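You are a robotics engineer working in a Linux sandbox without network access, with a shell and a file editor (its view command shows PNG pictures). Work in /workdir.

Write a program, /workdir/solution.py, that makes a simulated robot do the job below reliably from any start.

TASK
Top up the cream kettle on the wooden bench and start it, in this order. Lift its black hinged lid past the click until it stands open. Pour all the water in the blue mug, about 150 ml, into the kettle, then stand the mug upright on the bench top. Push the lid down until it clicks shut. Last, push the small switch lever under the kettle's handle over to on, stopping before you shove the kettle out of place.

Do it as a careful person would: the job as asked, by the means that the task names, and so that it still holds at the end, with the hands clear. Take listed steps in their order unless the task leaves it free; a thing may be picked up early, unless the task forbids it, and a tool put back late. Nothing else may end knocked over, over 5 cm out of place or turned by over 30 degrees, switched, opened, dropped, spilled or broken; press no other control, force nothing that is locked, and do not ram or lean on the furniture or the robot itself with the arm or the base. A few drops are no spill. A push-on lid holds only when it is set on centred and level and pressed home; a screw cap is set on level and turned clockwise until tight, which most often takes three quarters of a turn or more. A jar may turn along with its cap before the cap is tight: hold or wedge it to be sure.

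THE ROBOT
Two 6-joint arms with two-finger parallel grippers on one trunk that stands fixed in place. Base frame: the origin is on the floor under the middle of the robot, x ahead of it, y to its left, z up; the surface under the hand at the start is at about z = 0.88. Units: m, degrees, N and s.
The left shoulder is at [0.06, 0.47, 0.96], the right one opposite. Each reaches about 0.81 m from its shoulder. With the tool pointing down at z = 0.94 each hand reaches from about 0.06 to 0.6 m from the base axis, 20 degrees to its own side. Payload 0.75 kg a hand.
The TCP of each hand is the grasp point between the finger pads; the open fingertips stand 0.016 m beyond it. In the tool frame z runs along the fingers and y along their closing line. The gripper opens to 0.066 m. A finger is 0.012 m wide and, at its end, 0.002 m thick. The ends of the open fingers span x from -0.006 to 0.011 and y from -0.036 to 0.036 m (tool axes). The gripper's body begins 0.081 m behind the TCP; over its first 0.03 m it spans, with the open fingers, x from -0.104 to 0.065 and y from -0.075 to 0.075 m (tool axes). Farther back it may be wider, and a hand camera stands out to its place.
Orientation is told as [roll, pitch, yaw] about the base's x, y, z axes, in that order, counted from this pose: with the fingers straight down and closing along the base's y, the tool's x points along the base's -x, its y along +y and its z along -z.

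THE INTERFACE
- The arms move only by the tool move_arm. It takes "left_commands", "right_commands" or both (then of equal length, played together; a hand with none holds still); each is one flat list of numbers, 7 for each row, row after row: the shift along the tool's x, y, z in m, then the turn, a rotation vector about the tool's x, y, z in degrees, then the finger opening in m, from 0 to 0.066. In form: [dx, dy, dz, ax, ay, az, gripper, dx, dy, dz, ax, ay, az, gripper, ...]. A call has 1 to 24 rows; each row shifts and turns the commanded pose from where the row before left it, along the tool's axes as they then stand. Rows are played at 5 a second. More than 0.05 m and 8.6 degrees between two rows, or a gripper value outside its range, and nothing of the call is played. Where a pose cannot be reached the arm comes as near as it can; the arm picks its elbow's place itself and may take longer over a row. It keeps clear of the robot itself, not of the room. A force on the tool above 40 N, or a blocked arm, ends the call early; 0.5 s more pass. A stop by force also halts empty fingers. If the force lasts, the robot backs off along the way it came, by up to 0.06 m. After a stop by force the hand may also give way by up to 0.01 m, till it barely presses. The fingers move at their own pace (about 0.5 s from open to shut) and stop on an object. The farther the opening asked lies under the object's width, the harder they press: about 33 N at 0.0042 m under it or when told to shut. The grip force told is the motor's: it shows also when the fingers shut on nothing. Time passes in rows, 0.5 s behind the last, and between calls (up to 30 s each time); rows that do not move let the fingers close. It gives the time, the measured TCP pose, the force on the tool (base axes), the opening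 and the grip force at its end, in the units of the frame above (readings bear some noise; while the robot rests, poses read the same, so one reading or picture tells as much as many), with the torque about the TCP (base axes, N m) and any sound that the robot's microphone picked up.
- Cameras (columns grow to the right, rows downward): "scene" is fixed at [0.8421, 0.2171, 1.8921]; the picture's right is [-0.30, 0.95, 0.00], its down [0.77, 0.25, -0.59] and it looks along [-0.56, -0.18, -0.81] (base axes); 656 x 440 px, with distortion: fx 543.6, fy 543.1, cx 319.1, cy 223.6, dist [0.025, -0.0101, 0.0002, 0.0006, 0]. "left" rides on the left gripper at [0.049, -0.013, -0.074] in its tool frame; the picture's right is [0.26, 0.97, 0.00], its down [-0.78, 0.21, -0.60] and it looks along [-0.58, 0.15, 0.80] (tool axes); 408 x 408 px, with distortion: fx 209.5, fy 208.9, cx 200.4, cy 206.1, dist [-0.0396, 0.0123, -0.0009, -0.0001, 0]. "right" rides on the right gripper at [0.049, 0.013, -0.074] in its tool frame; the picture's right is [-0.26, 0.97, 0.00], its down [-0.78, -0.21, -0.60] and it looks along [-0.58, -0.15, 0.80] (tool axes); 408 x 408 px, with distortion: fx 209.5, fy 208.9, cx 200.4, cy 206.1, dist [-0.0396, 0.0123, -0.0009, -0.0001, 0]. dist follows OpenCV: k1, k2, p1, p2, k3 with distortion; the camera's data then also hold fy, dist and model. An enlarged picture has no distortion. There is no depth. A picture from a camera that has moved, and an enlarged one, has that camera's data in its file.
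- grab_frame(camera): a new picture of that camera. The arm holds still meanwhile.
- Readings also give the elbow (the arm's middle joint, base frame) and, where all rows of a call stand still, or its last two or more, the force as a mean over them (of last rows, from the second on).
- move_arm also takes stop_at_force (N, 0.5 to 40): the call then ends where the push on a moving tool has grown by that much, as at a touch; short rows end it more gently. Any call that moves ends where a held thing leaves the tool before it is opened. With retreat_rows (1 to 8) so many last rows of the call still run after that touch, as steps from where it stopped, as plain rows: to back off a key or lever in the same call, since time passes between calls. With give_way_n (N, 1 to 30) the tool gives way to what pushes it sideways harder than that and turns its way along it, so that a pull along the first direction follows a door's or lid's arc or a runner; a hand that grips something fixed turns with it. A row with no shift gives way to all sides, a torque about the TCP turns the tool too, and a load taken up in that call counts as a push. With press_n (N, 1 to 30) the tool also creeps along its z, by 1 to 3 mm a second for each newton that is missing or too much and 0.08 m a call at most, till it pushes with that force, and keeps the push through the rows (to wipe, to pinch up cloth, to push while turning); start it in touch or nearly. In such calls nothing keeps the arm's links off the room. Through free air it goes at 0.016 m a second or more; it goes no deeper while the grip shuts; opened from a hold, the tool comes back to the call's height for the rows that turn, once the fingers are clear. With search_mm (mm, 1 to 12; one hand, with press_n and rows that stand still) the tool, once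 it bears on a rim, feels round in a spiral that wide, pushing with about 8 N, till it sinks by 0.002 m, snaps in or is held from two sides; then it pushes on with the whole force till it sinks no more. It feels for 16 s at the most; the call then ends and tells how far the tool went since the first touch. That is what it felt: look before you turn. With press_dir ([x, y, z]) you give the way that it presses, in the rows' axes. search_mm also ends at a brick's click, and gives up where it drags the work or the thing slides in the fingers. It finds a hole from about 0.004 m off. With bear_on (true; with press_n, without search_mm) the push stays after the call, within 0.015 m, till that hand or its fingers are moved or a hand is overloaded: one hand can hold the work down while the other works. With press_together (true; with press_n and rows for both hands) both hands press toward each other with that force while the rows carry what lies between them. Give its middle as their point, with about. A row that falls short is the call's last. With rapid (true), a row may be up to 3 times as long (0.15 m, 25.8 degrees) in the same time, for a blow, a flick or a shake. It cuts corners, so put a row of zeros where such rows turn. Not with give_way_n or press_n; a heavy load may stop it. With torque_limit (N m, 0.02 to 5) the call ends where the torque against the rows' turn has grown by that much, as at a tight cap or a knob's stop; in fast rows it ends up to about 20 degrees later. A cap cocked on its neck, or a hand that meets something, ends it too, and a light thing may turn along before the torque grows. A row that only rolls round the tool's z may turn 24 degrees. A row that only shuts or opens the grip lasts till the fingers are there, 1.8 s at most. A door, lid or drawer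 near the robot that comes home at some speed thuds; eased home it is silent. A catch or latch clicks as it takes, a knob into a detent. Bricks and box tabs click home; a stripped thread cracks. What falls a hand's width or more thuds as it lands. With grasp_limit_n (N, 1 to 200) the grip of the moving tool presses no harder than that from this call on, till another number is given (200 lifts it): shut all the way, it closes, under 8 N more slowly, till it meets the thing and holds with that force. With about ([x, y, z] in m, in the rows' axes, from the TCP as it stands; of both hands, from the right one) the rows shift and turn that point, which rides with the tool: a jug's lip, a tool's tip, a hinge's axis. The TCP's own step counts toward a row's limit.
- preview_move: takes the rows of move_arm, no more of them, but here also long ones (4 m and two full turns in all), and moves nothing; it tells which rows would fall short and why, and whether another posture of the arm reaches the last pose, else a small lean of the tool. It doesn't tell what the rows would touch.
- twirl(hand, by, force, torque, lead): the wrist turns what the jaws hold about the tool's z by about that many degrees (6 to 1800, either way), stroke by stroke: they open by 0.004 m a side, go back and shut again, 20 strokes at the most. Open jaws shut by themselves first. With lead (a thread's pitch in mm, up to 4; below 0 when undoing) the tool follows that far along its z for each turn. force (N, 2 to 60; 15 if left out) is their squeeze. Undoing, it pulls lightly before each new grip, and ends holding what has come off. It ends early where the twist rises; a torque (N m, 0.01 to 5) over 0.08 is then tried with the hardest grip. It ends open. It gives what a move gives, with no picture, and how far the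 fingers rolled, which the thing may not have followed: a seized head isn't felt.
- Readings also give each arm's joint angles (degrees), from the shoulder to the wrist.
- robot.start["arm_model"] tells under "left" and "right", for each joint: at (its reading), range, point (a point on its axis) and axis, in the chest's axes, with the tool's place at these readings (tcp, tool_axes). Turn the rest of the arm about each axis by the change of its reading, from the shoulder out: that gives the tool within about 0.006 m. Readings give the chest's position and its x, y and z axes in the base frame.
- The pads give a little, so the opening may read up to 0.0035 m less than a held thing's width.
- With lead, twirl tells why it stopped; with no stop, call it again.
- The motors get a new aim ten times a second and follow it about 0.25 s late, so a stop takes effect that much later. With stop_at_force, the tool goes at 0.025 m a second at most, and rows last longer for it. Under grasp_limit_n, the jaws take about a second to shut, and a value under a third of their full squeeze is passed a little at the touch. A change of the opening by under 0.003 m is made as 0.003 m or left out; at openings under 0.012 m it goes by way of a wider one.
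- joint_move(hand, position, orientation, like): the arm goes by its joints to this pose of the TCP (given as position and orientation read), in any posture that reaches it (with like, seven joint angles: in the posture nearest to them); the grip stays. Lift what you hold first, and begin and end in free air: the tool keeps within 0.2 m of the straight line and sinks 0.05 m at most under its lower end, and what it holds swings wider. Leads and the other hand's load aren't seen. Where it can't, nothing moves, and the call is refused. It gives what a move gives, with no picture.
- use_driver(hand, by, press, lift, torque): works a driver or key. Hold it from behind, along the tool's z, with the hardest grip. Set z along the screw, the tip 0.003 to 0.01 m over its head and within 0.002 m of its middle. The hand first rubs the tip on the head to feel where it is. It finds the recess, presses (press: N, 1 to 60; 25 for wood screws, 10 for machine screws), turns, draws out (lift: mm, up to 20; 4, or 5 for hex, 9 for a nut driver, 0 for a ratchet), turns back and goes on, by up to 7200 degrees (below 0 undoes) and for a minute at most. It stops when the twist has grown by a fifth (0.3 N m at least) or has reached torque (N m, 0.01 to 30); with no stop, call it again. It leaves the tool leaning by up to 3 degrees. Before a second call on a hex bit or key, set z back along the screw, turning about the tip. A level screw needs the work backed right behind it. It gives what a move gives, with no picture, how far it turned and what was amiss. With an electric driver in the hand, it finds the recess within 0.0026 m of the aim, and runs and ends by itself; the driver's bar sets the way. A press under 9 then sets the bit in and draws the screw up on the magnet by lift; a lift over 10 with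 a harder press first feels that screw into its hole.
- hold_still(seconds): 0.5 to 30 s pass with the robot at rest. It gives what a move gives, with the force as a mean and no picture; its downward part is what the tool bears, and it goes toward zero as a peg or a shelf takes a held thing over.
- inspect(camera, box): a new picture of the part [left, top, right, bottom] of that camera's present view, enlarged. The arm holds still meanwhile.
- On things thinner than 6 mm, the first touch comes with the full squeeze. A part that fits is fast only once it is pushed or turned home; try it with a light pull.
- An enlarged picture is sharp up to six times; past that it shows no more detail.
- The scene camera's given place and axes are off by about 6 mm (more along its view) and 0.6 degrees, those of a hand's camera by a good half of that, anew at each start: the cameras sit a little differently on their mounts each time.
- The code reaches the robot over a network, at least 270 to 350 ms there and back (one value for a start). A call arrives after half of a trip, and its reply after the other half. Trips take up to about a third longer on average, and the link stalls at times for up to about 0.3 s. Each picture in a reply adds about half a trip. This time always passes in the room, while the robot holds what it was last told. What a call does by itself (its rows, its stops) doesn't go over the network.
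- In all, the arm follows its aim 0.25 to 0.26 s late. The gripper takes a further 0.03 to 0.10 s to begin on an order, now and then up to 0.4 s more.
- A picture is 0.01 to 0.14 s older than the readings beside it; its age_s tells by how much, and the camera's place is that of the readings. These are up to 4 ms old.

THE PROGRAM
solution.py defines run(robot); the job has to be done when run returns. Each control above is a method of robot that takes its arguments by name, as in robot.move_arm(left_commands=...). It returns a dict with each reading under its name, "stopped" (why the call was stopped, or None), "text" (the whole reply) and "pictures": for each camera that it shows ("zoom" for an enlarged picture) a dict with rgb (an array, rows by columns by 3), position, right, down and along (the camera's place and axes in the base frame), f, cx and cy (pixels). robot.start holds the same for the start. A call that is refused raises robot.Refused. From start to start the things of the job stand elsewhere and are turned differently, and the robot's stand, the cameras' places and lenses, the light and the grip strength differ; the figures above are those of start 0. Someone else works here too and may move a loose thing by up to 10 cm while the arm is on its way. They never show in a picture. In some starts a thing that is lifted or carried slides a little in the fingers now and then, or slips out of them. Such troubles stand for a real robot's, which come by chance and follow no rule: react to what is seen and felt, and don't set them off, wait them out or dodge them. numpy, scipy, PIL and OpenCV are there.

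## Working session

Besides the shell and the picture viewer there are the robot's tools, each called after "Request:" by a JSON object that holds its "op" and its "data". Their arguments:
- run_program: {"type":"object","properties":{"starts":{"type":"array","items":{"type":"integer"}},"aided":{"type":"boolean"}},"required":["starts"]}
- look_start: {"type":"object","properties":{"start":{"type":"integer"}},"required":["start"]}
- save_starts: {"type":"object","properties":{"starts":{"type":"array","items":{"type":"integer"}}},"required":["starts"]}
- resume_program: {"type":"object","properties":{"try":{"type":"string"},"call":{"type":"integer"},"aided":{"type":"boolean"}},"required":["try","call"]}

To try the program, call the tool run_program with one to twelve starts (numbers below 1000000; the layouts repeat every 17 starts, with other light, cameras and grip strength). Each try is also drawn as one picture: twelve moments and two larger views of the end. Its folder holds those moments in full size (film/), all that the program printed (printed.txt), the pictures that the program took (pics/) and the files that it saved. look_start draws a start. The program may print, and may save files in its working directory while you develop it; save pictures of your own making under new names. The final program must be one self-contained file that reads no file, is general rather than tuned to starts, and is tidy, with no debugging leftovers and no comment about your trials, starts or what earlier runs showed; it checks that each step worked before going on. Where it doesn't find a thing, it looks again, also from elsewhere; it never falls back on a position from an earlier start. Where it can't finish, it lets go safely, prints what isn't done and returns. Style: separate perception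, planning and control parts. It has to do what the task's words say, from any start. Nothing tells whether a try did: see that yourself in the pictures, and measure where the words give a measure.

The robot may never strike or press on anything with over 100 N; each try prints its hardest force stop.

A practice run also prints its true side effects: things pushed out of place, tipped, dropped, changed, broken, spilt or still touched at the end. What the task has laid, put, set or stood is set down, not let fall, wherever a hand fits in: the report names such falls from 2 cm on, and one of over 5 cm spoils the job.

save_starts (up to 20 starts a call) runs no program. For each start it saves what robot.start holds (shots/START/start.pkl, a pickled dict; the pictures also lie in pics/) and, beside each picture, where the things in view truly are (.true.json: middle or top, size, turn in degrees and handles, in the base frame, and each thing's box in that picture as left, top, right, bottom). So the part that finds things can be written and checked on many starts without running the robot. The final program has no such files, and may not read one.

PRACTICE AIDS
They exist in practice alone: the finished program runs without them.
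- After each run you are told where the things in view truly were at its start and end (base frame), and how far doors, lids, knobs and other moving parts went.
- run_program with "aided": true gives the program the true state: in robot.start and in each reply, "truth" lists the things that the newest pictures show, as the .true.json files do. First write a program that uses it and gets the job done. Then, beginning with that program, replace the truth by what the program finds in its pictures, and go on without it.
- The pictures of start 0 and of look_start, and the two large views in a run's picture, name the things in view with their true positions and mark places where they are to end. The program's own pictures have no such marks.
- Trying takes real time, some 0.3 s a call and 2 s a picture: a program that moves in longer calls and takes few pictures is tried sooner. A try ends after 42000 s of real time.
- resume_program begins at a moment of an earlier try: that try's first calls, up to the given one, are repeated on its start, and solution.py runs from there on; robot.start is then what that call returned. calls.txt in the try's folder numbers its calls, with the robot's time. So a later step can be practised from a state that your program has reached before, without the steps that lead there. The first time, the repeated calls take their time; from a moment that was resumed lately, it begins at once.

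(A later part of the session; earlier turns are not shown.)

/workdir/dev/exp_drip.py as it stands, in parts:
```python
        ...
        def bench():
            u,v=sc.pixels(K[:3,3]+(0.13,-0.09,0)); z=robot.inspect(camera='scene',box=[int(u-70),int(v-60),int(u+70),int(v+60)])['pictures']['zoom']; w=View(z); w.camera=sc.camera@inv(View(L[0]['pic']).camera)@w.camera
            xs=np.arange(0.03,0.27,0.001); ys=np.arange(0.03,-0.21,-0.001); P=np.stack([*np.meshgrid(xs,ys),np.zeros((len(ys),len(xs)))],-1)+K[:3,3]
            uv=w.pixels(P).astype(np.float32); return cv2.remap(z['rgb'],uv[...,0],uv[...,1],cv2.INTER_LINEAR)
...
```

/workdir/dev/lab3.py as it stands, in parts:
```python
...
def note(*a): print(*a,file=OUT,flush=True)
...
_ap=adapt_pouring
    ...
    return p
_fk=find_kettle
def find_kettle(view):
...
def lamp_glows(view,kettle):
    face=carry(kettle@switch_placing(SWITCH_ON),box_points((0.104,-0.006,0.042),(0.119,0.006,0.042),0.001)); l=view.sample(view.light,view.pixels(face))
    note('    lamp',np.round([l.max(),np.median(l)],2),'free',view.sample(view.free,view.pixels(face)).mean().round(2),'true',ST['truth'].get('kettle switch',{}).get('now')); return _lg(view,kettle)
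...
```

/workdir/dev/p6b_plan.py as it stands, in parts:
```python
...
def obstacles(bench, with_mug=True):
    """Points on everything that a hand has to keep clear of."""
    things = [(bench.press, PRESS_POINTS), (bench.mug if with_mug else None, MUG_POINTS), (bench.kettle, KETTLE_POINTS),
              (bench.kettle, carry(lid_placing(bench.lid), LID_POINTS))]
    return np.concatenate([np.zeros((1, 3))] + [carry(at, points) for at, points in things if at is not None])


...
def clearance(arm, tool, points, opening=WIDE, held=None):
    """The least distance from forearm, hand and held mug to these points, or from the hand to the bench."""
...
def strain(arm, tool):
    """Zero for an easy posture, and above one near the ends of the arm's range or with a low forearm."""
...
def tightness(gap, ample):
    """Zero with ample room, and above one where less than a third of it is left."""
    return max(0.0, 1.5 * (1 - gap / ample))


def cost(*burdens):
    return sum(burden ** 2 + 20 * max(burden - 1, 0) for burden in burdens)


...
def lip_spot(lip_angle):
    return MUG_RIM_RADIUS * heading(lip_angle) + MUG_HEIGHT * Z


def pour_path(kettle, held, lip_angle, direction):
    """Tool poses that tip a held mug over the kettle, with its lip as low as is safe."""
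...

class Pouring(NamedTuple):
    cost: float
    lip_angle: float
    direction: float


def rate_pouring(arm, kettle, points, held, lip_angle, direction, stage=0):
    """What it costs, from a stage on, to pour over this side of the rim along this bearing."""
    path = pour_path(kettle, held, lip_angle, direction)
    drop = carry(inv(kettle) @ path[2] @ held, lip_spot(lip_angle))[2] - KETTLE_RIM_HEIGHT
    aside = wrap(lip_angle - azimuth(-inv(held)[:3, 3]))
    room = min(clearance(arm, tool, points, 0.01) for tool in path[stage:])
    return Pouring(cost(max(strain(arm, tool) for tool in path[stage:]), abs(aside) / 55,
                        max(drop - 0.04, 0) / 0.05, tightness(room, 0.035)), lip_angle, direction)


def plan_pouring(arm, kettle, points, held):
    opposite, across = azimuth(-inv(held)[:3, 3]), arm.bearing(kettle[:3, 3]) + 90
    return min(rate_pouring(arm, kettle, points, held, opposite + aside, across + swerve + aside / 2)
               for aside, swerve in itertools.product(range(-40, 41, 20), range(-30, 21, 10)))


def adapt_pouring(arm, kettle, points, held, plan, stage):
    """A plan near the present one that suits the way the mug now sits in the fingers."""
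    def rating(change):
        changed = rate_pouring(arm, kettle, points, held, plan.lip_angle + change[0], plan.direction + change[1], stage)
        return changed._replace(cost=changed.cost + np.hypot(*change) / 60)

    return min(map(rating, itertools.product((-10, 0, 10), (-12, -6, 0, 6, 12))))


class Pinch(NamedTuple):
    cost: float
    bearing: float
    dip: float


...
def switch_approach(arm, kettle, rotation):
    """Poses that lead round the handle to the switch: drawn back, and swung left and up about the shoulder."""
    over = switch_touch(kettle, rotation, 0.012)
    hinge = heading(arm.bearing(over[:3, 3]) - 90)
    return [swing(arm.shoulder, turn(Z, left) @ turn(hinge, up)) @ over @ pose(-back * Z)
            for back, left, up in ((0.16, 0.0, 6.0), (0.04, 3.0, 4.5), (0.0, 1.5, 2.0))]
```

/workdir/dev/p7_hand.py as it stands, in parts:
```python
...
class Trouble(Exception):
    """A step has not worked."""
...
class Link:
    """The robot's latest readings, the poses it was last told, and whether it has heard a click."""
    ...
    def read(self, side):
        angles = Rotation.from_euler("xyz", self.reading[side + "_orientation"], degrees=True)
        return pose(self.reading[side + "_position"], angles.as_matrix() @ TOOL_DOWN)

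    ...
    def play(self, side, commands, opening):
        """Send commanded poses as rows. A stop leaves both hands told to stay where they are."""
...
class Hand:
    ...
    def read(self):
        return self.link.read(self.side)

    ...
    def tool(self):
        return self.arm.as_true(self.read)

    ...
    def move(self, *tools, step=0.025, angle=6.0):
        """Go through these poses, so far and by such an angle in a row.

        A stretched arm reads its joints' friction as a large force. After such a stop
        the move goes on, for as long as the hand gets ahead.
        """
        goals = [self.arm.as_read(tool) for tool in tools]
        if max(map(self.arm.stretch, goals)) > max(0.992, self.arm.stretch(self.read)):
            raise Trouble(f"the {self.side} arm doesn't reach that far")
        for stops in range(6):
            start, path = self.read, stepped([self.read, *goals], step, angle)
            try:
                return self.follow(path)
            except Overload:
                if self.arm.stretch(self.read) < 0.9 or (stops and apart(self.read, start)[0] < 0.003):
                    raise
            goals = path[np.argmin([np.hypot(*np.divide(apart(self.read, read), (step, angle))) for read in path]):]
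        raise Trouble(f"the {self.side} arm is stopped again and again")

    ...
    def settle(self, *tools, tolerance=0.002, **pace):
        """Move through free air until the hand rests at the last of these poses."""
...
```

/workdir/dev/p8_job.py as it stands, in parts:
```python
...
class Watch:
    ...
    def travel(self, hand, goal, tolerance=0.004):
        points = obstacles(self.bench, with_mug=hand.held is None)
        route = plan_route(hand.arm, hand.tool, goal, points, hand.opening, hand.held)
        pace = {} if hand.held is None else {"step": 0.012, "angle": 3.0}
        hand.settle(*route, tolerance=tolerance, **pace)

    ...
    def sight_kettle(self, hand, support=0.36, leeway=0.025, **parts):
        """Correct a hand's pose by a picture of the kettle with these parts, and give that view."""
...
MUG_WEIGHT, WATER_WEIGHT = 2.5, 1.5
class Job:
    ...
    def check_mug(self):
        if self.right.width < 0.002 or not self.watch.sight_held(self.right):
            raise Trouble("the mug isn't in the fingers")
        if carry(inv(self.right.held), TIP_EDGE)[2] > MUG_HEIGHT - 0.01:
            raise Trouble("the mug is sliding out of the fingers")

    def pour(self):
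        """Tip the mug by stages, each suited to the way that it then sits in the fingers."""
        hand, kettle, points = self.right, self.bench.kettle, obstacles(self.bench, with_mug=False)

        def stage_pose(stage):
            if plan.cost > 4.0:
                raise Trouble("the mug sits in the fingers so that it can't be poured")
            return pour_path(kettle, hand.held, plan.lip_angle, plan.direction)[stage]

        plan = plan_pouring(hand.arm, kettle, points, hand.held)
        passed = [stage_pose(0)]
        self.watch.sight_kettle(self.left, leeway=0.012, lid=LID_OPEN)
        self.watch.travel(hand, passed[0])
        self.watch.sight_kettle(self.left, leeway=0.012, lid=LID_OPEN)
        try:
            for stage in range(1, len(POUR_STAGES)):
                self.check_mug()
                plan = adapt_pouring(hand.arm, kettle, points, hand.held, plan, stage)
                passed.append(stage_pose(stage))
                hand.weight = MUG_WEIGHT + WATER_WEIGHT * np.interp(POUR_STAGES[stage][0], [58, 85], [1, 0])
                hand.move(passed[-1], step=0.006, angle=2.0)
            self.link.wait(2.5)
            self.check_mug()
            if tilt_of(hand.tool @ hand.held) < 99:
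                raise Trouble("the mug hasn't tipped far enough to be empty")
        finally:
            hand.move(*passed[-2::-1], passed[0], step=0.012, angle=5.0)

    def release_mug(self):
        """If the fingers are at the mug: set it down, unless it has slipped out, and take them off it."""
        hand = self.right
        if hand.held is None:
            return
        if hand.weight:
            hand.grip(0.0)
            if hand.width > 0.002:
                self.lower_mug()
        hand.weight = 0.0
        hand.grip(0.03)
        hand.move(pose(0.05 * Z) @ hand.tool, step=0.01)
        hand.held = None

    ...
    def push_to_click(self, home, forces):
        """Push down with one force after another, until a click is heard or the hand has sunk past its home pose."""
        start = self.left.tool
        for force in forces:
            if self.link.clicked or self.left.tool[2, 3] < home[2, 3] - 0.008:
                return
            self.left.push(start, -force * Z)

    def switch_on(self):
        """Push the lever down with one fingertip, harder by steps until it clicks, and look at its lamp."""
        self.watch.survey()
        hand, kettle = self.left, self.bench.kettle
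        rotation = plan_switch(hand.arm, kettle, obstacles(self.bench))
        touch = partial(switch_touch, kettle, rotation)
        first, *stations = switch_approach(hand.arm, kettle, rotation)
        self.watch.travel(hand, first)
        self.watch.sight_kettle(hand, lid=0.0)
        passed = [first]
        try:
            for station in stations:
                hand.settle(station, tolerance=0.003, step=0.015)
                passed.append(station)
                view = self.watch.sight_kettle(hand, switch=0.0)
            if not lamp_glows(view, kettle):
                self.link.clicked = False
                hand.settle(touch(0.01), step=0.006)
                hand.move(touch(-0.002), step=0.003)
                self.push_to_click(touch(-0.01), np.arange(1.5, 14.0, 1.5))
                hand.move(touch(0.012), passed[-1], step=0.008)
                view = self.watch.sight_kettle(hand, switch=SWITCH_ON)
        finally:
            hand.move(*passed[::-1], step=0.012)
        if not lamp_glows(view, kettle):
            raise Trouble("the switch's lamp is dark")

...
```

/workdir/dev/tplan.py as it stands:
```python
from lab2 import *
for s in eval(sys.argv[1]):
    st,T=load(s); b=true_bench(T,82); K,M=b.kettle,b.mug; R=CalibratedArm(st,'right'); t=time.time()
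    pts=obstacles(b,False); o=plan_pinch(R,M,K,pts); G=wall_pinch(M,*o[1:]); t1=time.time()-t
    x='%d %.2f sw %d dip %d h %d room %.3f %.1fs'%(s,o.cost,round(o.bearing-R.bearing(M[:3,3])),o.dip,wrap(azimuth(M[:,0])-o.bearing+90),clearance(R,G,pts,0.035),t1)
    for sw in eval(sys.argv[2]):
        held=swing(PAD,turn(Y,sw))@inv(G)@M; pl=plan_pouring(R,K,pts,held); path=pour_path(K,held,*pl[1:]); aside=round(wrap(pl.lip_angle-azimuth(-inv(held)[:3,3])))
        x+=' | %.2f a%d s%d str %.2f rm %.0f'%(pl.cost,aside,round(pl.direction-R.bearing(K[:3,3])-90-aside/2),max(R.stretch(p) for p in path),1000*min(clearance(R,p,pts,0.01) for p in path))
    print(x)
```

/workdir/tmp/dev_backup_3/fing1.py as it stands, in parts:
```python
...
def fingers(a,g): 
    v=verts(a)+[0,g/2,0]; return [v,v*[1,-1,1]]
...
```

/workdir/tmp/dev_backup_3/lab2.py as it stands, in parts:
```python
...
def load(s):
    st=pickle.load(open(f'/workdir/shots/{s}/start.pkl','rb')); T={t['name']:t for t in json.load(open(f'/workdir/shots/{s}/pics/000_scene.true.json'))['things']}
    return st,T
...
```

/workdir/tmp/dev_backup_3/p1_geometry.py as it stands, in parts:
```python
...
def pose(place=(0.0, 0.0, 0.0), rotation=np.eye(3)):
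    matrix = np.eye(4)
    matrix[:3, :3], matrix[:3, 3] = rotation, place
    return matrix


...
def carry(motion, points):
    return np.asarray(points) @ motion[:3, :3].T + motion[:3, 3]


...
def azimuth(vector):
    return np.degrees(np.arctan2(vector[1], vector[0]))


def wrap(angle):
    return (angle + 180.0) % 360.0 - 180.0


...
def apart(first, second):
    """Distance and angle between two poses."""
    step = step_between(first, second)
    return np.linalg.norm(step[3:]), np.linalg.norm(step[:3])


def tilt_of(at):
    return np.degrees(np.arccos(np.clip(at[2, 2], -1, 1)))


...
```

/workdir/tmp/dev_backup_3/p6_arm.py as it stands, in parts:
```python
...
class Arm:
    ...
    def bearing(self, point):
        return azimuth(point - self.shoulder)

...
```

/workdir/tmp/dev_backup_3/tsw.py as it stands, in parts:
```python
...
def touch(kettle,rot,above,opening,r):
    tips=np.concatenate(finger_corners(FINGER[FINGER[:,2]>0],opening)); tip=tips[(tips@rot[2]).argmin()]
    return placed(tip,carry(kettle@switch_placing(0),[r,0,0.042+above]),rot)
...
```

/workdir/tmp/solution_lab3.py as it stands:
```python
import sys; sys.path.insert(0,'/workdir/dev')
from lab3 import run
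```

View /workdir/tmp/a.png

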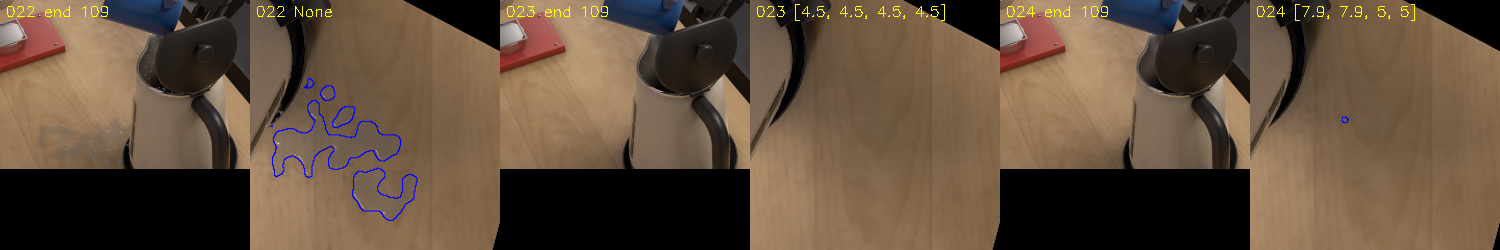

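```bash
cd /workdir/dev; cp ../tmp/solution_lab3.py ../solution.py; python3 - <<'E'
def sub(f,a,b):
    s=open(f).read(); assert s.count(a)==1,(f,a,s.count(a)); open(f,'w').write(s.replace(a,b))
def between(f,a,b,new):
    s=open(f).read(); i=s.index(a); j=s.index(b,i); open(f,'w').write(s[:i]+new+s[j:])
open('p1_geometry.py','a').write('''

def rest_of(path, at):
    """A path from that pose on which is nearest to this one."""
    return path[np.argmin([np.hypot(*np.divide(apart(at, other), (0.003, 1.0))) for other in path]):]
''')
sub('p7_hand.py','''            goals = path[np.argmin([np.hypot(*np.divide(apart(self.read, read), (step, angle))) for read in path]):]
''','''            goals = rest_of(path, self.read)
''')
between('p6b_plan.py','class Pouring(','class Pinch(','''class Pouring(NamedTuple):
    """The side of the mug's rim to pour over, the bearing to pour along, and the tool's poses."""
    cost: float
    lip_angle: float
    direction: float
    path: list


def rate_pouring(arm, kettle, points, held, lip_angle, direction):
    path = pour_path(kettle, held, lip_angle, direction)
    drop = carry(inv(kettle) @ path[2] @ held, lip_spot(lip_angle))[2] - KETTLE_RIM_HEIGHT
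    aside = wrap(lip_angle - azimuth(-inv(held)[:3, 3]))
    room = min(clearance(arm, tool, points, 0.01) for tool in path)
    return Pouring(cost(max(strain(arm, tool) for tool in path), abs(aside) / 55,
                        max(drop - 0.04, 0) / 0.05, tightness(room, 0.035)), lip_angle, direction, path)


def plan_pouring(arm, kettle, points, held):
    opposite, across = azimuth(-inv(held)[:3, 3]), arm.bearing(kettle[:3, 3]) + 90
    return min(rate_pouring(arm, kettle, points, held, opposite + aside, across + swerve + aside / 2)
               for aside, swerve in itertools.product(range(-40, 41, 20), range(-30, 21, 10)))


def adapt_pouring(arm, kettle, points, held, plan):
    """A plan near the present one that suits the way the mug now sits in the fingers."""
    plans = [rate_pouring(arm, kettle, points, held, plan.lip_angle + aside, plan.direction + swerve)
             for aside, swerve in itertools.product((-10, 0, 10), (-12, -6, 0, 6, 12))]
    return min(plans, key=lambda new: new.cost + np.hypot(new.lip_angle - plan.lip_angle, new.direction - plan.direction) / 60)


''')
between('p8_job.py','    def pour(self)','    def release_mug','''    def pour(self):
        """Tip the mug to just short of pouring, then on in one sweep: a slow trickle would run down its wall."""
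        hand, kettle, points = self.right, self.bench.kettle, obstacles(self.bench, with_mug=False)
        plan = self.feasible(plan_pouring(hand.arm, kettle, points, hand.held))
        self.watch.sight_kettle(self.left, leeway=0.012, lid=LID_OPEN)
        self.watch.travel(hand, plan.path[0])
        self.watch.sight_kettle(self.left, leeway=0.012, lid=LID_OPEN)
        try:
            for _ in range(2):
                self.check_mug()
                plan = self.feasible(adapt_pouring(hand.arm, kettle, points, hand.held, plan))
                hand.move(plan.path[1], step=0.006, angle=2.0)
            hand.move(*plan.path[2:], step=0.02, angle=4.7)
            hand.weight = MUG_WEIGHT
            self.link.wait(3.0)
            self.check_mug()
            if tilt_of(hand.tool @ hand.held) < 99:
                raise Trouble("the mug hasn't tipped far enough to be empty")
        finally:
            hand.move(*rest_of(plan.path[::-1], hand.tool), step=0.012, angle=5.0)

    @staticmethod
    def feasible(plan):
        if plan.cost > 5.0:
            raise Trouble("the mug sits in the fingers so that it can't be poured")
        return plan

''')
between('p8_job.py','''        first, *stations = switch_approach''','''        if not lamp_glows(view, kettle):
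            raise''','''        stations = switch_approach(hand.arm, kettle, rotation)
        self.watch.travel(hand, stations[0])
        self.watch.sight_kettle(hand, lid=0.0)
        try:
            for station in stations[1:]:
                hand.settle(station, tolerance=0.003, step=0.015)
                view = self.watch.sight_kettle(hand, switch=0.0)
            if not lamp_glows(view, kettle):
                self.link.clicked = False
                hand.settle(touch(0.01), step=0.006)
                hand.move(touch(-0.002), step=0.003)
                self.push_to_click(touch(-0.01), np.arange(1.5, 14.0, 1.5))
                hand.move(touch(0.012), stations[-1], step=0.008)
                view = self.watch.sight_kettle(hand, switch=SWITCH_ON)
        finally:
            hand.move(*rest_of([touch(0.012), *stations[::-1]], hand.tool), step=0.012)
''')
between('lab3.py','def adapt_pouring','_fk=find_kettle','''def adapt_pouring(arm,kettle,points,held,plan):
    p=_ap(arm,kettle,points,held,plan); note('    plan',np.round(plan[:3],1),np.round(p[:3],1)); return p
''')
s=open('tplan.py').read().replace('path=pour_path(K,held,*pl[1:])','path=pl.path'); open('tplan.py','w').write(s)
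# fault injection
open('lab3.py','a').write('''
FAULTS=json.load(open('/workdir/tmp/faults.json')) if os.path.exists('/workdir/tmp/faults.json') else {}
if FAULTS: exec(open('/workdir/dev/faults.py').read())
''')
open('faults.py','w').write('''
"""made-up troubles, picked by layout"""
def layout():
    if 'layout' not in ST:
        m=np.array(ST['truth']['mug']['centre']) if 'mug' in ST['truth'] else None
        ST['layout']=6 if m is None else min(range(17),key=lambda s:np.linalg.norm(np.array(load(s)[1].get('mug',{'centre':[9,9,9]})['centre'])-m))
    return ST['layout']
def fault(name):
    key='done '+name
    if name in FAULTS.get(str(layout()),[]) and key not in ST: ST[key]=1; print('FAULT',name); note('FAULT',name); return True
def wrap_method(cls,name,before=None,after=None):
    old=getattr(cls,name)
    def new(s,*a,**k):
        if before: before(s,*a,**k)
        r=old(s,*a,**k)
        if after: after(s,*a,**k)
        return r
    new.__name__=name; setattr(cls,name,new)
def first(s):
    layout()
    if fault('blind'):
        s.link.robot.start['pictures']['scene']['rgb']=np.full((440,656,3),90,np.uint8); pic=Link.picture
        Link.picture=lambda l,c:{**pic(l,c),'rgb':np.full((440,656,3),90,np.uint8)} if c=='scene' else pic(l,c)
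wrap_method(Watch,'first_look',before=first)
def mugshift(s):
    if fault('mug early'): s.bench.mug=pose([0.06,-0.07,0])@s.bench.mug
wrap_method(Watch,'locate_mug',before=mugshift)
def mugshift2(s):
    if fault('mug'): s.bench.mug=pose([-0.05,-0.05,0])@s.bench.mug
wrap_method(Job,'take_mug',before=mugshift2)
def mugshift3(s,hand):
    if fault('mug late'): s.bench.mug=pose([0.02,-0.025,0])@s.bench.mug
    elif fault('mug rim'): s.bench.mug=pose(0.015*hand.tool[:3,1])@s.bench.mug
wrap_method(Watch,'sight_mug',after=mugshift3)
def kettleshift(s):
    if fault('kettle'): s.bench.kettle=pose([0.04,0.05,0])@s.bench.kettle
wrap_method(Watch,'survey',after=kettleshift)
def slip(s):
    if fault('slip'):
        h=s.right; h.move(pose(-0.03*Z)@h.tool); h.link.play('right',[h.link.commands['right']]*2,0.02); raise Trouble('the held thing left the tool')
wrap_method(Job,'pour',before=slip)
_swing=Job.swing_lid
def swing_lid(s,angles):
    angles=list(angles)
    if angles[0]<30 and fault('half open'): _swing(s,angles[:3]); raise Trouble('made up')
    if angles[0]<30 and fault('ajar'): raise Trouble('made up')
    if angles[0]>30 and fault('half shut'): _swing(s,angles[:4]); raise Trouble('made up')
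    _swing(s,angles)
Job.swing_lid=swing_lid
def nopush(s,home,forces):
    if forces[0]==2 and fault('no click'): raise Trouble('made up')
    if forces[0]!=2 and fault('no switch'): raise Trouble('made up')
wrap_method(Job,'push_to_click',before=nopush)
_wait=Link.wait
def wait(s,t):
    _wait(s,t)
    if fault('after pour'): raise Trouble('made up')
Link.wait=wait
''')
E
echo '{"14":["mug early","after pour"],"12":["kettle","slip","no click"],"2":["mug","ajar","no switch"],"9":["blind","mug late"],"1":["half open"],"16":["mug rim","half shut"]}' > ../tmp/faults.json; cd ../tmp; python3 -c "
import sys; sys.path.insert(0,'/workdir/dev'); import lab3"; cd ../dev; python3 tplan.py "[14]" "[0]"
```

```text
14 1.19 sw 30 dip 38 h -64 room 0.022 2.8s | 0.64 a0 s0 str 0.92 rm 23
```

Request:
{"op": "run_program", "data": {"starts": [31,29,19,43,18,33], "aided": true}}

```text
start 31: the program ran to its end; ended at 283 s after 163 calls; force stops 0; side effects: none; picture: runs/025_start31/film.png
truly, at the start (base frame, m): kettle lid middle [0.501, 0.003, 1.095], turned to -0.0 degrees (shut 0.0, open 82.0); mug middle [0.579, -0.194, 0.927], turned -95.0 degrees; kettle middle [0.502, 0.031, 0.994], turned 90.0 degrees; merchandise bench top [0.615, -0.45, 0.88], turned -90.0 degrees; kettle switch middle [0.599, 0.055, 0.918], turned to -0.0 degrees (shut 0.0, open 14.0); heat press heat knob middle [0.4, 0.377, 0.932], turned to 0.0 degrees (shut 0.0, open 270.0); heat press power switch middle [0.406, 0.327, 0.934], turned to -12.0 degrees (shut -12.0, open 12.0); badge press ram middle [0.565, -0.4, 1.027], slid to -0.0 (shut 0.0, open 0.078); heat press lid middle [0.579, 0.6, 1.217], turned to 55.0 degrees (shut -1.0, open 55.0); badge blank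 middle [0.402, -0.58, 0.882], turned -90.0 degrees; badge press lever middle [0.621, -0.4, 1.255], turned to -0.0 degrees (shut 0.0, open 60.0); badge blank middle [0.492, -0.58, 0.882], turned -90.0 degrees; badge blank middle [0.582, -0.58, 0.882], turned -90.0 degrees
truly, at the end (base frame, m): kettle lid middle [0.496, 0.006, 1.095], turned to -0.0 degrees (shut 0.0, open 82.0); mug middle [0.574, -0.201, 0.927], turned -94.0 degrees; kettle middle [0.499, 0.033, 0.994], turned 84.0 degrees; merchandise bench top [0.615, -0.45, 0.88], turned -90.0 degrees; kettle switch middle [0.597, 0.046, 0.909], turned to 14.0 degrees (shut 0.0, open 14.0); heat press power switch middle [0.406, 0.327, 0.934], turned to -12.0 degrees (shut -12.0, open 12.0); heat press heat knob middle [0.4, 0.377, 0.932], turned to 0.0 degrees (shut 0.0, open 270.0); kettle base middle [0.501, 0.0, 0.891], turned 90.0 degrees; badge press lever middle [0.621, -0.4, 1.255], turned to -0.0 degrees (shut 0.0, open 60.0); badge press ram middle [0.565, -0.4, 1.027], slid to -0.0 (shut 0.0, open 0.078)
truly, parts that move: kettle lid turns from 0 (shut) to 82 (open) degrees: -0 at the start, -0 to 82 on the way, -0 at the end; kettle switch turns from 0 (shut) to 14 (open) degrees: -0 at the start, -0 to 14 on the way, 14 at the end; heat press heat knob turns from 0 (shut) to 270 (open) degrees: 0 at the start, 0 to 0 on the way, 0 at the end; heat press power switch turns from -12 (shut) to 12 (open) degrees: -12 at the start, -12 to -12 on the way, -12 at the end; badge press ram slides from 0 (shut) to 78 (open) mm: -0 at the start, -0 to -0 on the way, -0 at the end; heat press lid turns from -1 (shut) to 55 (open) degrees: 55 at the start, 55 to 55 on the way, 55 at the end; badge press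 lever turns from 0 (shut) to 60 (open) degrees: -0 at the start, -0 to -0 on the way, -0 at the end
FAULT mug early
FAULT after pour
top_up: made up
Done.

start 29: the program ran to its end; ended at 279 s after 175 calls; force stops 0; side effects: none; picture: runs/025_start29/film.png
truly, at the start (base frame, m): kettle lid middle [0.499, -0.001, 1.095], turned to -0.0 degrees (shut 0.0, open 82.0); mug middle [0.401, -0.192, 0.927], turned -127.0 degrees; kettle middle [0.5, 0.026, 0.994], turned 90.0 degrees; merchandise bench top [0.665, -0.5, 0.88], turned -90.0 degrees; kettle switch middle [0.597, 0.05, 0.918], turned to -0.0 degrees (shut 0.0, open 14.0); badge blank middle [0.4, -0.585, 0.882], turned -90.0 degrees; badge press ram middle [0.615, -0.45, 1.027], slid to -0.0 (shut 0.0, open 0.078); heat press lid middle [0.629, 0.55, 1.217], turned to 55.0 degrees (shut -1.0, open 55.0); badge blank middle [0.49, -0.585, 0.882], turned -90.0 degrees; badge press lever middle [0.671, -0.45, 1.255], turned to -0.0 degrees (shut 0.0, open 60.0); badge blank middle [0.58, -0.585, 0.882], turned -90.0 degrees
truly, at the end (base frame, m): kettle lid middle [0.499, -0.005, 1.095], turned to -0.0 degrees (shut 0.0, open 82.0); mug middle [0.411, -0.195, 0.927], turned -123.0 degrees; kettle middle [0.501, 0.023, 0.994], turned 87.0 degrees; merchandise bench top [0.665, -0.5, 0.88], turned -90.0 degrees; kettle switch middle [0.598, 0.041, 0.909], turned to 14.0 degrees (shut 0.0, open 14.0); heat press power switch middle [0.456, 0.277, 0.934], turned to -12.0 degrees (shut -12.0, open 12.0); heat press heat knob middle [0.45, 0.327, 0.932], turned to 0.0 degrees (shut 0.0, open 270.0); kettle base middle [0.5, -0.005, 0.891], turned 90.0 degrees
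truly, parts that move: kettle lid turns from 0 (shut) to 82 (open) degrees: -0 at the start, -0 to 82 on the way, -0 at the end; kettle switch turns from 0 (shut) to 14 (open) degrees: -0 at the start, -0 to 14 on the way, 14 at the end; badge press ram slides from 0 (shut) to 78 (open) mm: -0 at the start, -0 to -0 on the way, -0 at the end; heat press lid turns from -1 (shut) to 55 (open) degrees: 55 at the start, 55 to 55 on the way, 55 at the end; badge press lever turns from 0 (shut) to 60 (open) degrees: -0 at the start, -0 to -0 on the way, -0 at the end; heat press power switch turns from -12 (shut) to 12 (open) degrees: -12 at the start, -12 to -12 on the way, -12 at the end; heat press heat knob turns from 0 (shut) to 270 (open) degrees: 0 at the start, 0 to 0 on the way, 0 at the end
FAULT kettle
open_lid: the right camera doesn't show the kettle where it was
FAULT slip
top_up: the held thing left the tool
FAULT no click
shut_lid: made up
Done.

start 19: the program ran to its end; ended at 284 s after 175 calls; force stops 0; side effects: none; picture: runs/025_start19/film.png
truly, at the start (base frame, m): kettle lid middle [0.449, -0.046, 1.095], turned to -0.0 degrees (shut 0.0, open 82.0); mug middle [0.468, -0.273, 0.927], turned -104.0 degrees; kettle middle [0.45, -0.018, 0.994], turned 90.0 degrees; merchandise bench top [0.615, -0.45, 0.88], turned -90.0 degrees; kettle switch middle [0.547, 0.006, 0.918], turned to -0.0 degrees (shut 0.0, open 14.0); heat press heat knob middle [0.4, 0.377, 0.932], turned to 0.0 degrees (shut 0.0, open 270.0); badge press ram middle [0.565, -0.4, 1.027], slid to -0.0 (shut 0.0, open 0.078); heat press lid middle [0.579, 0.6, 1.217], turned to 55.0 degrees (shut -1.0, open 55.0); badge blank middle [0.35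, -0.629, 0.882], turned -90.0 degrees; badge press lever middle [0.621, -0.4, 1.255], turned to -0.0 degrees (shut 0.0, open 60.0); badge blank middle [0.44, -0.629, 0.882], turned -90.0 degrees; badge blank middle [0.53, -0.629, 0.882], turned -90.0 degrees
truly, at the end (base frame, m): kettle lid middle [0.446, -0.044, 1.095], turned to -0.0 degrees (shut 0.0, open 82.0); mug middle [0.467, -0.277, 0.927], turned -108.0 degrees; kettle middle [0.448, -0.016, 0.994], turned 87.0 degrees; merchandise bench top [0.615, -0.45, 0.88], turned -90.0 degrees; kettle switch middle [0.545, 0.002, 0.909], turned to 14.0 degrees (shut 0.0, open 14.0); heat press power switch middle [0.406, 0.327, 0.934], turned to -12.0 degrees (shut -12.0, open 12.0); kettle base middle [0.45, -0.049, 0.891], turned 90.0 degrees; heat press heat knob middle [0.4, 0.377, 0.932], turned to 0.0 degrees (shut 0.0, open 270.0); badge press ram middle [0.565, -0.4, 1.027], slid to -0.0 (shut 0.0, open 0.078); badge press lever middle [0.621, -0.4, 1.255], turned to -0.0 degrees (shut 0.0, open 60.0)
truly, parts that move: kettle lid turns from 0 (shut) to 82 (open) degrees: -0 at the start, -0 to 82 on the way, -0 at the end; kettle switch turns from 0 (shut) to 14 (open) degrees: -0 at the start, -0 to 14 on the way, 14 at the end; heat press heat knob turns from 0 (shut) to 270 (open) degrees: 0 at the start, 0 to 0 on the way, 0 at the end; badge press ram slides from 0 (shut) to 78 (open) mm: -0 at the start, -0 to -0 on the way, -0 at the end; heat press lid turns from -1 (shut) to 55 (open) degrees: 55 at the start, 55 to 55 on the way, 55 at the end; badge press lever turns from 0 (shut) to 60 (open) degrees: -0 at the start, -0 to -0 on the way, -0 at the end; heat press power switch turns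 from -12 (shut) to 12 (open) degrees: -12 at the start, -12 to -12 on the way, -12 at the end
FAULT ajar
open_lid: made up
FAULT mug
top_up: the mug doesn't stand where it was
FAULT no switch
switch_on: made up
Done.

start 43: the program ran to its end; ended at 252 s after 160 calls; force stops 0; side effects: none; picture: runs/025_start43/film.png
truly, at the start (base frame, m): kettle lid middle [0.403, 0.003, 1.095], turned to -0.0 degrees (shut 0.0, open 82.0); mug middle [0.51, -0.246, 0.927], turned -68.0 degrees; kettle middle [0.404, 0.031, 0.994], turned 90.0 degrees; merchandise bench top [0.615, -0.45, 0.88], turned -90.0 degrees; kettle switch middle [0.501, 0.055, 0.918], turned to -0.0 degrees (shut 0.0, open 14.0); heat press heat knob middle [0.4, 0.377, 0.932], turned to 0.0 degrees (shut 0.0, open 270.0); heat press power switch middle [0.406, 0.327, 0.934], turned to -12.0 degrees (shut -12.0, open 12.0); badge blank middle [0.304, -0.58, 0.882], turned -90.0 degrees; badge press ram middle [0.565, -0.4, 1.027], slid to -0.0 (shut 0.0, open 0.078); badge blank middle [0.394, -0.58, 0.882], turned -90.0 degrees; heat press lid middle [0.579, 0.6, 1.217], turned to 55.0 degrees (shut -1.0, open 55.0); badge press lever middle [0.621, -0.4, 1.255], turned to -0.0 degrees (shut 0.0, open 60.0); badge blank middle [0.484, -0.58, 0.882], turned -90.0 degrees
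truly, at the end (base frame, m): kettle lid middle [0.398, 0.005, 1.095], turned to -0.0 degrees (shut 0.0, open 82.0); mug middle [0.494, -0.25, 0.927], turned -88.0 degrees; kettle middle [0.4, 0.033, 0.994], turned 86.0 degrees; merchandise bench top [0.615, -0.45, 0.88], turned -90.0 degrees; kettle switch middle [0.497, 0.049, 0.909], turned to 14.0 degrees (shut 0.0, open 14.0); kettle base middle [0.404, 0.0, 0.891], turned 90.0 degrees
truly, parts that move: kettle lid turns from 0 (shut) to 82 (open) degrees: -0 at the start, -0 to 82 on the way, -0 at the end; kettle switch turns from 0 (shut) to 14 (open) degrees: -0 at the start, -0 to 14 on the way, 14 at the end; heat press heat knob turns from 0 (shut) to 270 (open) degrees: 0 at the start, 0 to 0 on the way, 0 at the end; heat press power switch turns from -12 (shut) to 12 (open) degrees: -12 at the start, -12 to -12 on the way, -12 at the end; badge press ram slides from 0 (shut) to 78 (open) mm: -0 at the start, -0 to -0 on the way, -0 at the end; heat press lid turns from -1 (shut) to 55 (open) degrees: 55 at the start, 55 to 55 on the way, 55 at the end; badge press lever turns from 0 (shut) to 60 (open) degrees: -0 at the start, -0 to -0 on the way, -0 at the end
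FAULT blind
FAULT mug late
top_up: the right hand doesn't get to its place
   ! take_mug right 117.8  the right wrist leant on something, up to 8 N
   ! take_mug right 118.8  the right wrist leant on something, up to 16 N
   ! take_mug right 119.8  the right wrist leant on something, up to 20 N
   ! take_mug right 120.9  the right wrist leant on something, up to 22 N
   ! take_mug right 122.0  the right wrist leant on something, up to 27 N
   ! take_mug right 123.4  the right wrist leant on something, up to 29 N
   ! take_mug right 125.4  the right wrist leant on something, up to 24 N
Done.

start 18: the program ran to its end; ended at 228 s after 140 calls; force stops 0; side effects: spilled 118 ml or g; something was spilt; picture: runs/025_start18/film.png
truly, at the start (base frame, m): kettle lid middle [0.399, -0.095, 1.095], turned to -0.0 degrees (shut 0.0, open 82.0); mug middle [0.366, -0.346, 0.927], turned -22.0 degrees; kettle middle [0.4, -0.067, 0.994], turned 90.0 degrees; merchandise bench top [0.565, -0.4, 0.88], turned -90.0 degrees; kettle switch middle [0.497, -0.043, 0.918], turned to -0.0 degrees (shut 0.0, open 14.0); heat press heat knob middle [0.35, 0.427, 0.932], turned to 0.0 degrees (shut 0.0, open 270.0); heat press power switch middle [0.356, 0.377, 0.934], turned to -12.0 degrees (shut -12.0, open 12.0); badge press ram middle [0.515, -0.35, 1.027], slid to -0.0 (shut 0.0, open 0.078); heat press lid middle [0.529, 0.65, 1.217], turned to 55.0 degrees (shut -1.0, open 55.0); badge press lever middle [0.571, -0.35, 1.255], turned to -0.0 degrees (shut 0.0, open 60.0); badge blank middle [0.3, -0.678, 0.882], turned -90.0 degrees; badge blank middle [0.39, -0.678, 0.882], turned -90.0 degrees; badge blank middle [0.48, -0.678, 0.882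], turned -90.0 degrees
truly, at the end (base frame, m): kettle lid middle [0.401, -0.097, 1.095], turned to -0.0 degrees (shut 0.0, open 82.0); mug middle [0.361, -0.338, 0.927], turned -15.0 degrees; kettle middle [0.403, -0.069, 0.994], turned 87.0 degrees; merchandise bench top [0.565, -0.4, 0.88], turned -90.0 degrees; kettle switch middle [0.499, -0.05, 0.909], turned to 14.0 degrees (shut 0.0, open 14.0); badge press ram middle [0.515, -0.35, 1.027], slid to -0.0 (shut 0.0, open 0.078); badge press lever middle [0.571, -0.35, 1.255], turned to -0.0 degrees (shut 0.0, open 60.0); kettle base middle [0.4, -0.098, 0.891], turned 90.0 degrees; heat press power switch middle [0.356, 0.377, 0.934], turned to -12.0 degrees (shut -12.0, open 12.0)
truly, parts that move: kettle lid turns from 0 (shut) to 82 (open) degrees: -0 at the start, -0 to 43.5 on the way, -0 at the end; kettle switch turns from 0 (shut) to 14 (open) degrees: -0 at the start, -0 to 14 on the way, 14 at the end; heat press heat knob turns from 0 (shut) to 270 (open) degrees: 0 at the start, 0 to 0 on the way, 0 at the end; heat press power switch turns from -12 (shut) to 12 (open) degrees: -12 at the start, -12 to -12 on the way, -12 at the end; badge press ram slides from 0 (shut) to 78 (open) mm: -0 at the start, -0 to -0 on the way, -0 at the end; heat press lid turns from -1 (shut) to 55 (open) degrees: 55 at the start, 55 to 55 on the way, 55 at the end; badge press lever turns from 0 (shut) to 60 (open) degrees: -0 at the start, -0 to -0 on the way, -0 at the end
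   ! unlatch_lid left 39.6 stopped in row 1 (left hand): the held thing left the tool; the commanded pose is now the measured o
open_lid: stopped in row 1 (left hand): the held thing left the tool; the commanded pose is now the measured one
FAULT half open
open_lid: made up
Done.

start 33: the program ran to its end; ended at 273 s after 162 calls; force stops 0; side effects: spilled 6 ml or g; something was spilt; picture: runs/025_start33/film.png
truly, at the start (base frame, m): kettle lid middle [0.449, -0.028, 1.095], turned to -0.0 degrees (shut 0.0, open 82.0); mug middle [0.546, -0.239, 0.927], turned 83.0 degrees; kettle middle [0.45, 0.0, 0.994], turned 90.0 degrees; merchandise bench top [0.615, -0.45, 0.88], turned -90.0 degrees; kettle switch middle [0.547, 0.024, 0.918], turned to -0.0 degrees (shut 0.0, open 14.0); badge press ram middle [0.565, -0.4, 1.027], slid to -0.0 (shut 0.0, open 0.078); heat press lid middle [0.579, 0.6, 1.217], turned to 55.0 degrees (shut -1.0, open 55.0); badge blank middle [0.35, -0.611, 0.882], turned -90.0 degrees; badge blank middle [0.44, -0.611, 0.882], turned -90.0 degrees; badge press lever middle [0.621, -0.4, 1.255], turned to -0.0 degrees (shut 0.0, open 60.0); badge blank middle [0.53, -0.611, 0.882], turned -90.0 degrees
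truly, at the end (base frame, m): kettle lid middle [0.448, -0.026, 1.095], turned to -0.0 degrees (shut 0.0, open 82.0); mug middle [0.527, -0.248, 0.927], turned 65.0 degrees; kettle middle [0.449, 0.002, 0.994], turned 88.0 degrees; merchandise bench top [0.615, -0.45, 0.88], turned -90.0 degrees; kettle switch middle [0.545, 0.022, 0.909], turned to 14.0 degrees (shut 0.0, open 14.0); heat press power switch middle [0.406, 0.327, 0.934], turned to -12.0 degrees (shut -12.0, open 12.0); heat press heat knob middle [0.4, 0.377, 0.932], turned to 0.0 degrees (shut 0.0, open 270.0); kettle base middle [0.45, -0.031, 0.891], turned 90.0 degrees; badge press ram middle [0.565, -0.4, 1.027], slid to -0.0 (shut 0.0, open 0.078); badge press lever middle [0.621, -0.4, 1.255], turned to -0.0 degrees (shut 0.0, open 60.0)
truly, parts that move: kettle lid turns from 0 (shut) to 82 (open) degrees: -0 at the start, -0 to 82 on the way, -0 at the end; kettle switch turns from 0 (shut) to 14 (open) degrees: -0 at the start, -0 to 14 on the way, 14 at the end; badge press ram slides from 0 (shut) to 78 (open) mm: -0 at the start, -0 to -0 on the way, -0 at the end; heat press lid turns from -1 (shut) to 55 (open) degrees: 55 at the start, 55 to 55 on the way, 55 at the end; badge press lever turns from 0 (shut) to 60 (open) degrees: -0 at the start, -0 to -0 on the way, -0 at the end; heat press power switch turns from -12 (shut) to 12 (open) degrees: -12 at the start, -12 to -12 on the way, -12 at the end; heat press heat knob turns from 0 (shut) to 270 (open) degrees: 0 at the start, 0 to 0 on the way, 0 at the end
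FAULT mug rim
top_up: the mug's wall isn't between the fingers
FAULT half shut
shut_lid: made up
Done.
```

```bash
cd /workdir; ls; ls dev tmp; cat tmp/faults.json; wc -l dev/p*.py; ls runs | tail -20
```

```text
dev
pics
runs
shots
solution.py
start0
tmp
dev:
__pycache__
base.py
bundle.py
cal.py
ex.py
exp_drip.py
exp_pour.py
faults.py
fing0.py
fing1.py
fric.py
fric2.py
fric3.py
fric4.py
kfit.py
kfit2.py
kfit3.py
kin.py
krect.py
lab.py
lab2.py
lab3.py
mfit.py
mont.py
mont2.py
ov0.py
p0_head.py
p1_geometry.py
p3_edges.py
p4_shapes.py
p5_find.py
p6_arm.py
p6b_plan.py
p7_hand.py
p8_job.py
showims.py
summ.py
t10.py
t11.py
t12.py
t13.py
t2.py
t3.py
t4.py
t5.py
t6.py
t7.py
t8.py
t9.py
tcal.py
tfind.py
tplan.py
tpress.py
tsw.py
tvis.py

tmp:
F.pkl
F2.pkl
F3.pkl
a.png
b.png
dev_backup_1
dev_backup_2
dev_backup_3
drip.json
faults.json
fr_007_start13_left.npy
fr_007_start13_right.npy
fr_007_start7_left.npy
fr_007_start7_right.npy
m0.png
m1.png
m2.png
plan.txt
solution_lab3.py
trace.txt
{"14":["mug early","after pour"],"12":["kettle","slip","no click"],"2":["mug","ajar","no switch"],"9":["blind","mug late"],"1":["half open"],"16":["mug rim","half shut"]}
   14 dev/p0_head.py
  103 dev/p1_geometry.py
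  300 dev/p3_edges.py
  124 dev/p4_shapes.py
  119 dev/p5_find.py
  110 dev/p6_arm.py
  247 dev/p6b_plan.py
  158 dev/p7_hand.py
  376 dev/p8_job.py
 1551 total
018_start3
018_start4
018_start6
019_start24
019_start25
019_start26
019_start27
019_start28
019_start30
020_start26
021_start26
022_start26
023_start26
024_start26
025_start18
025_start19
025_start29
025_start31
025_start33
025_start43
```

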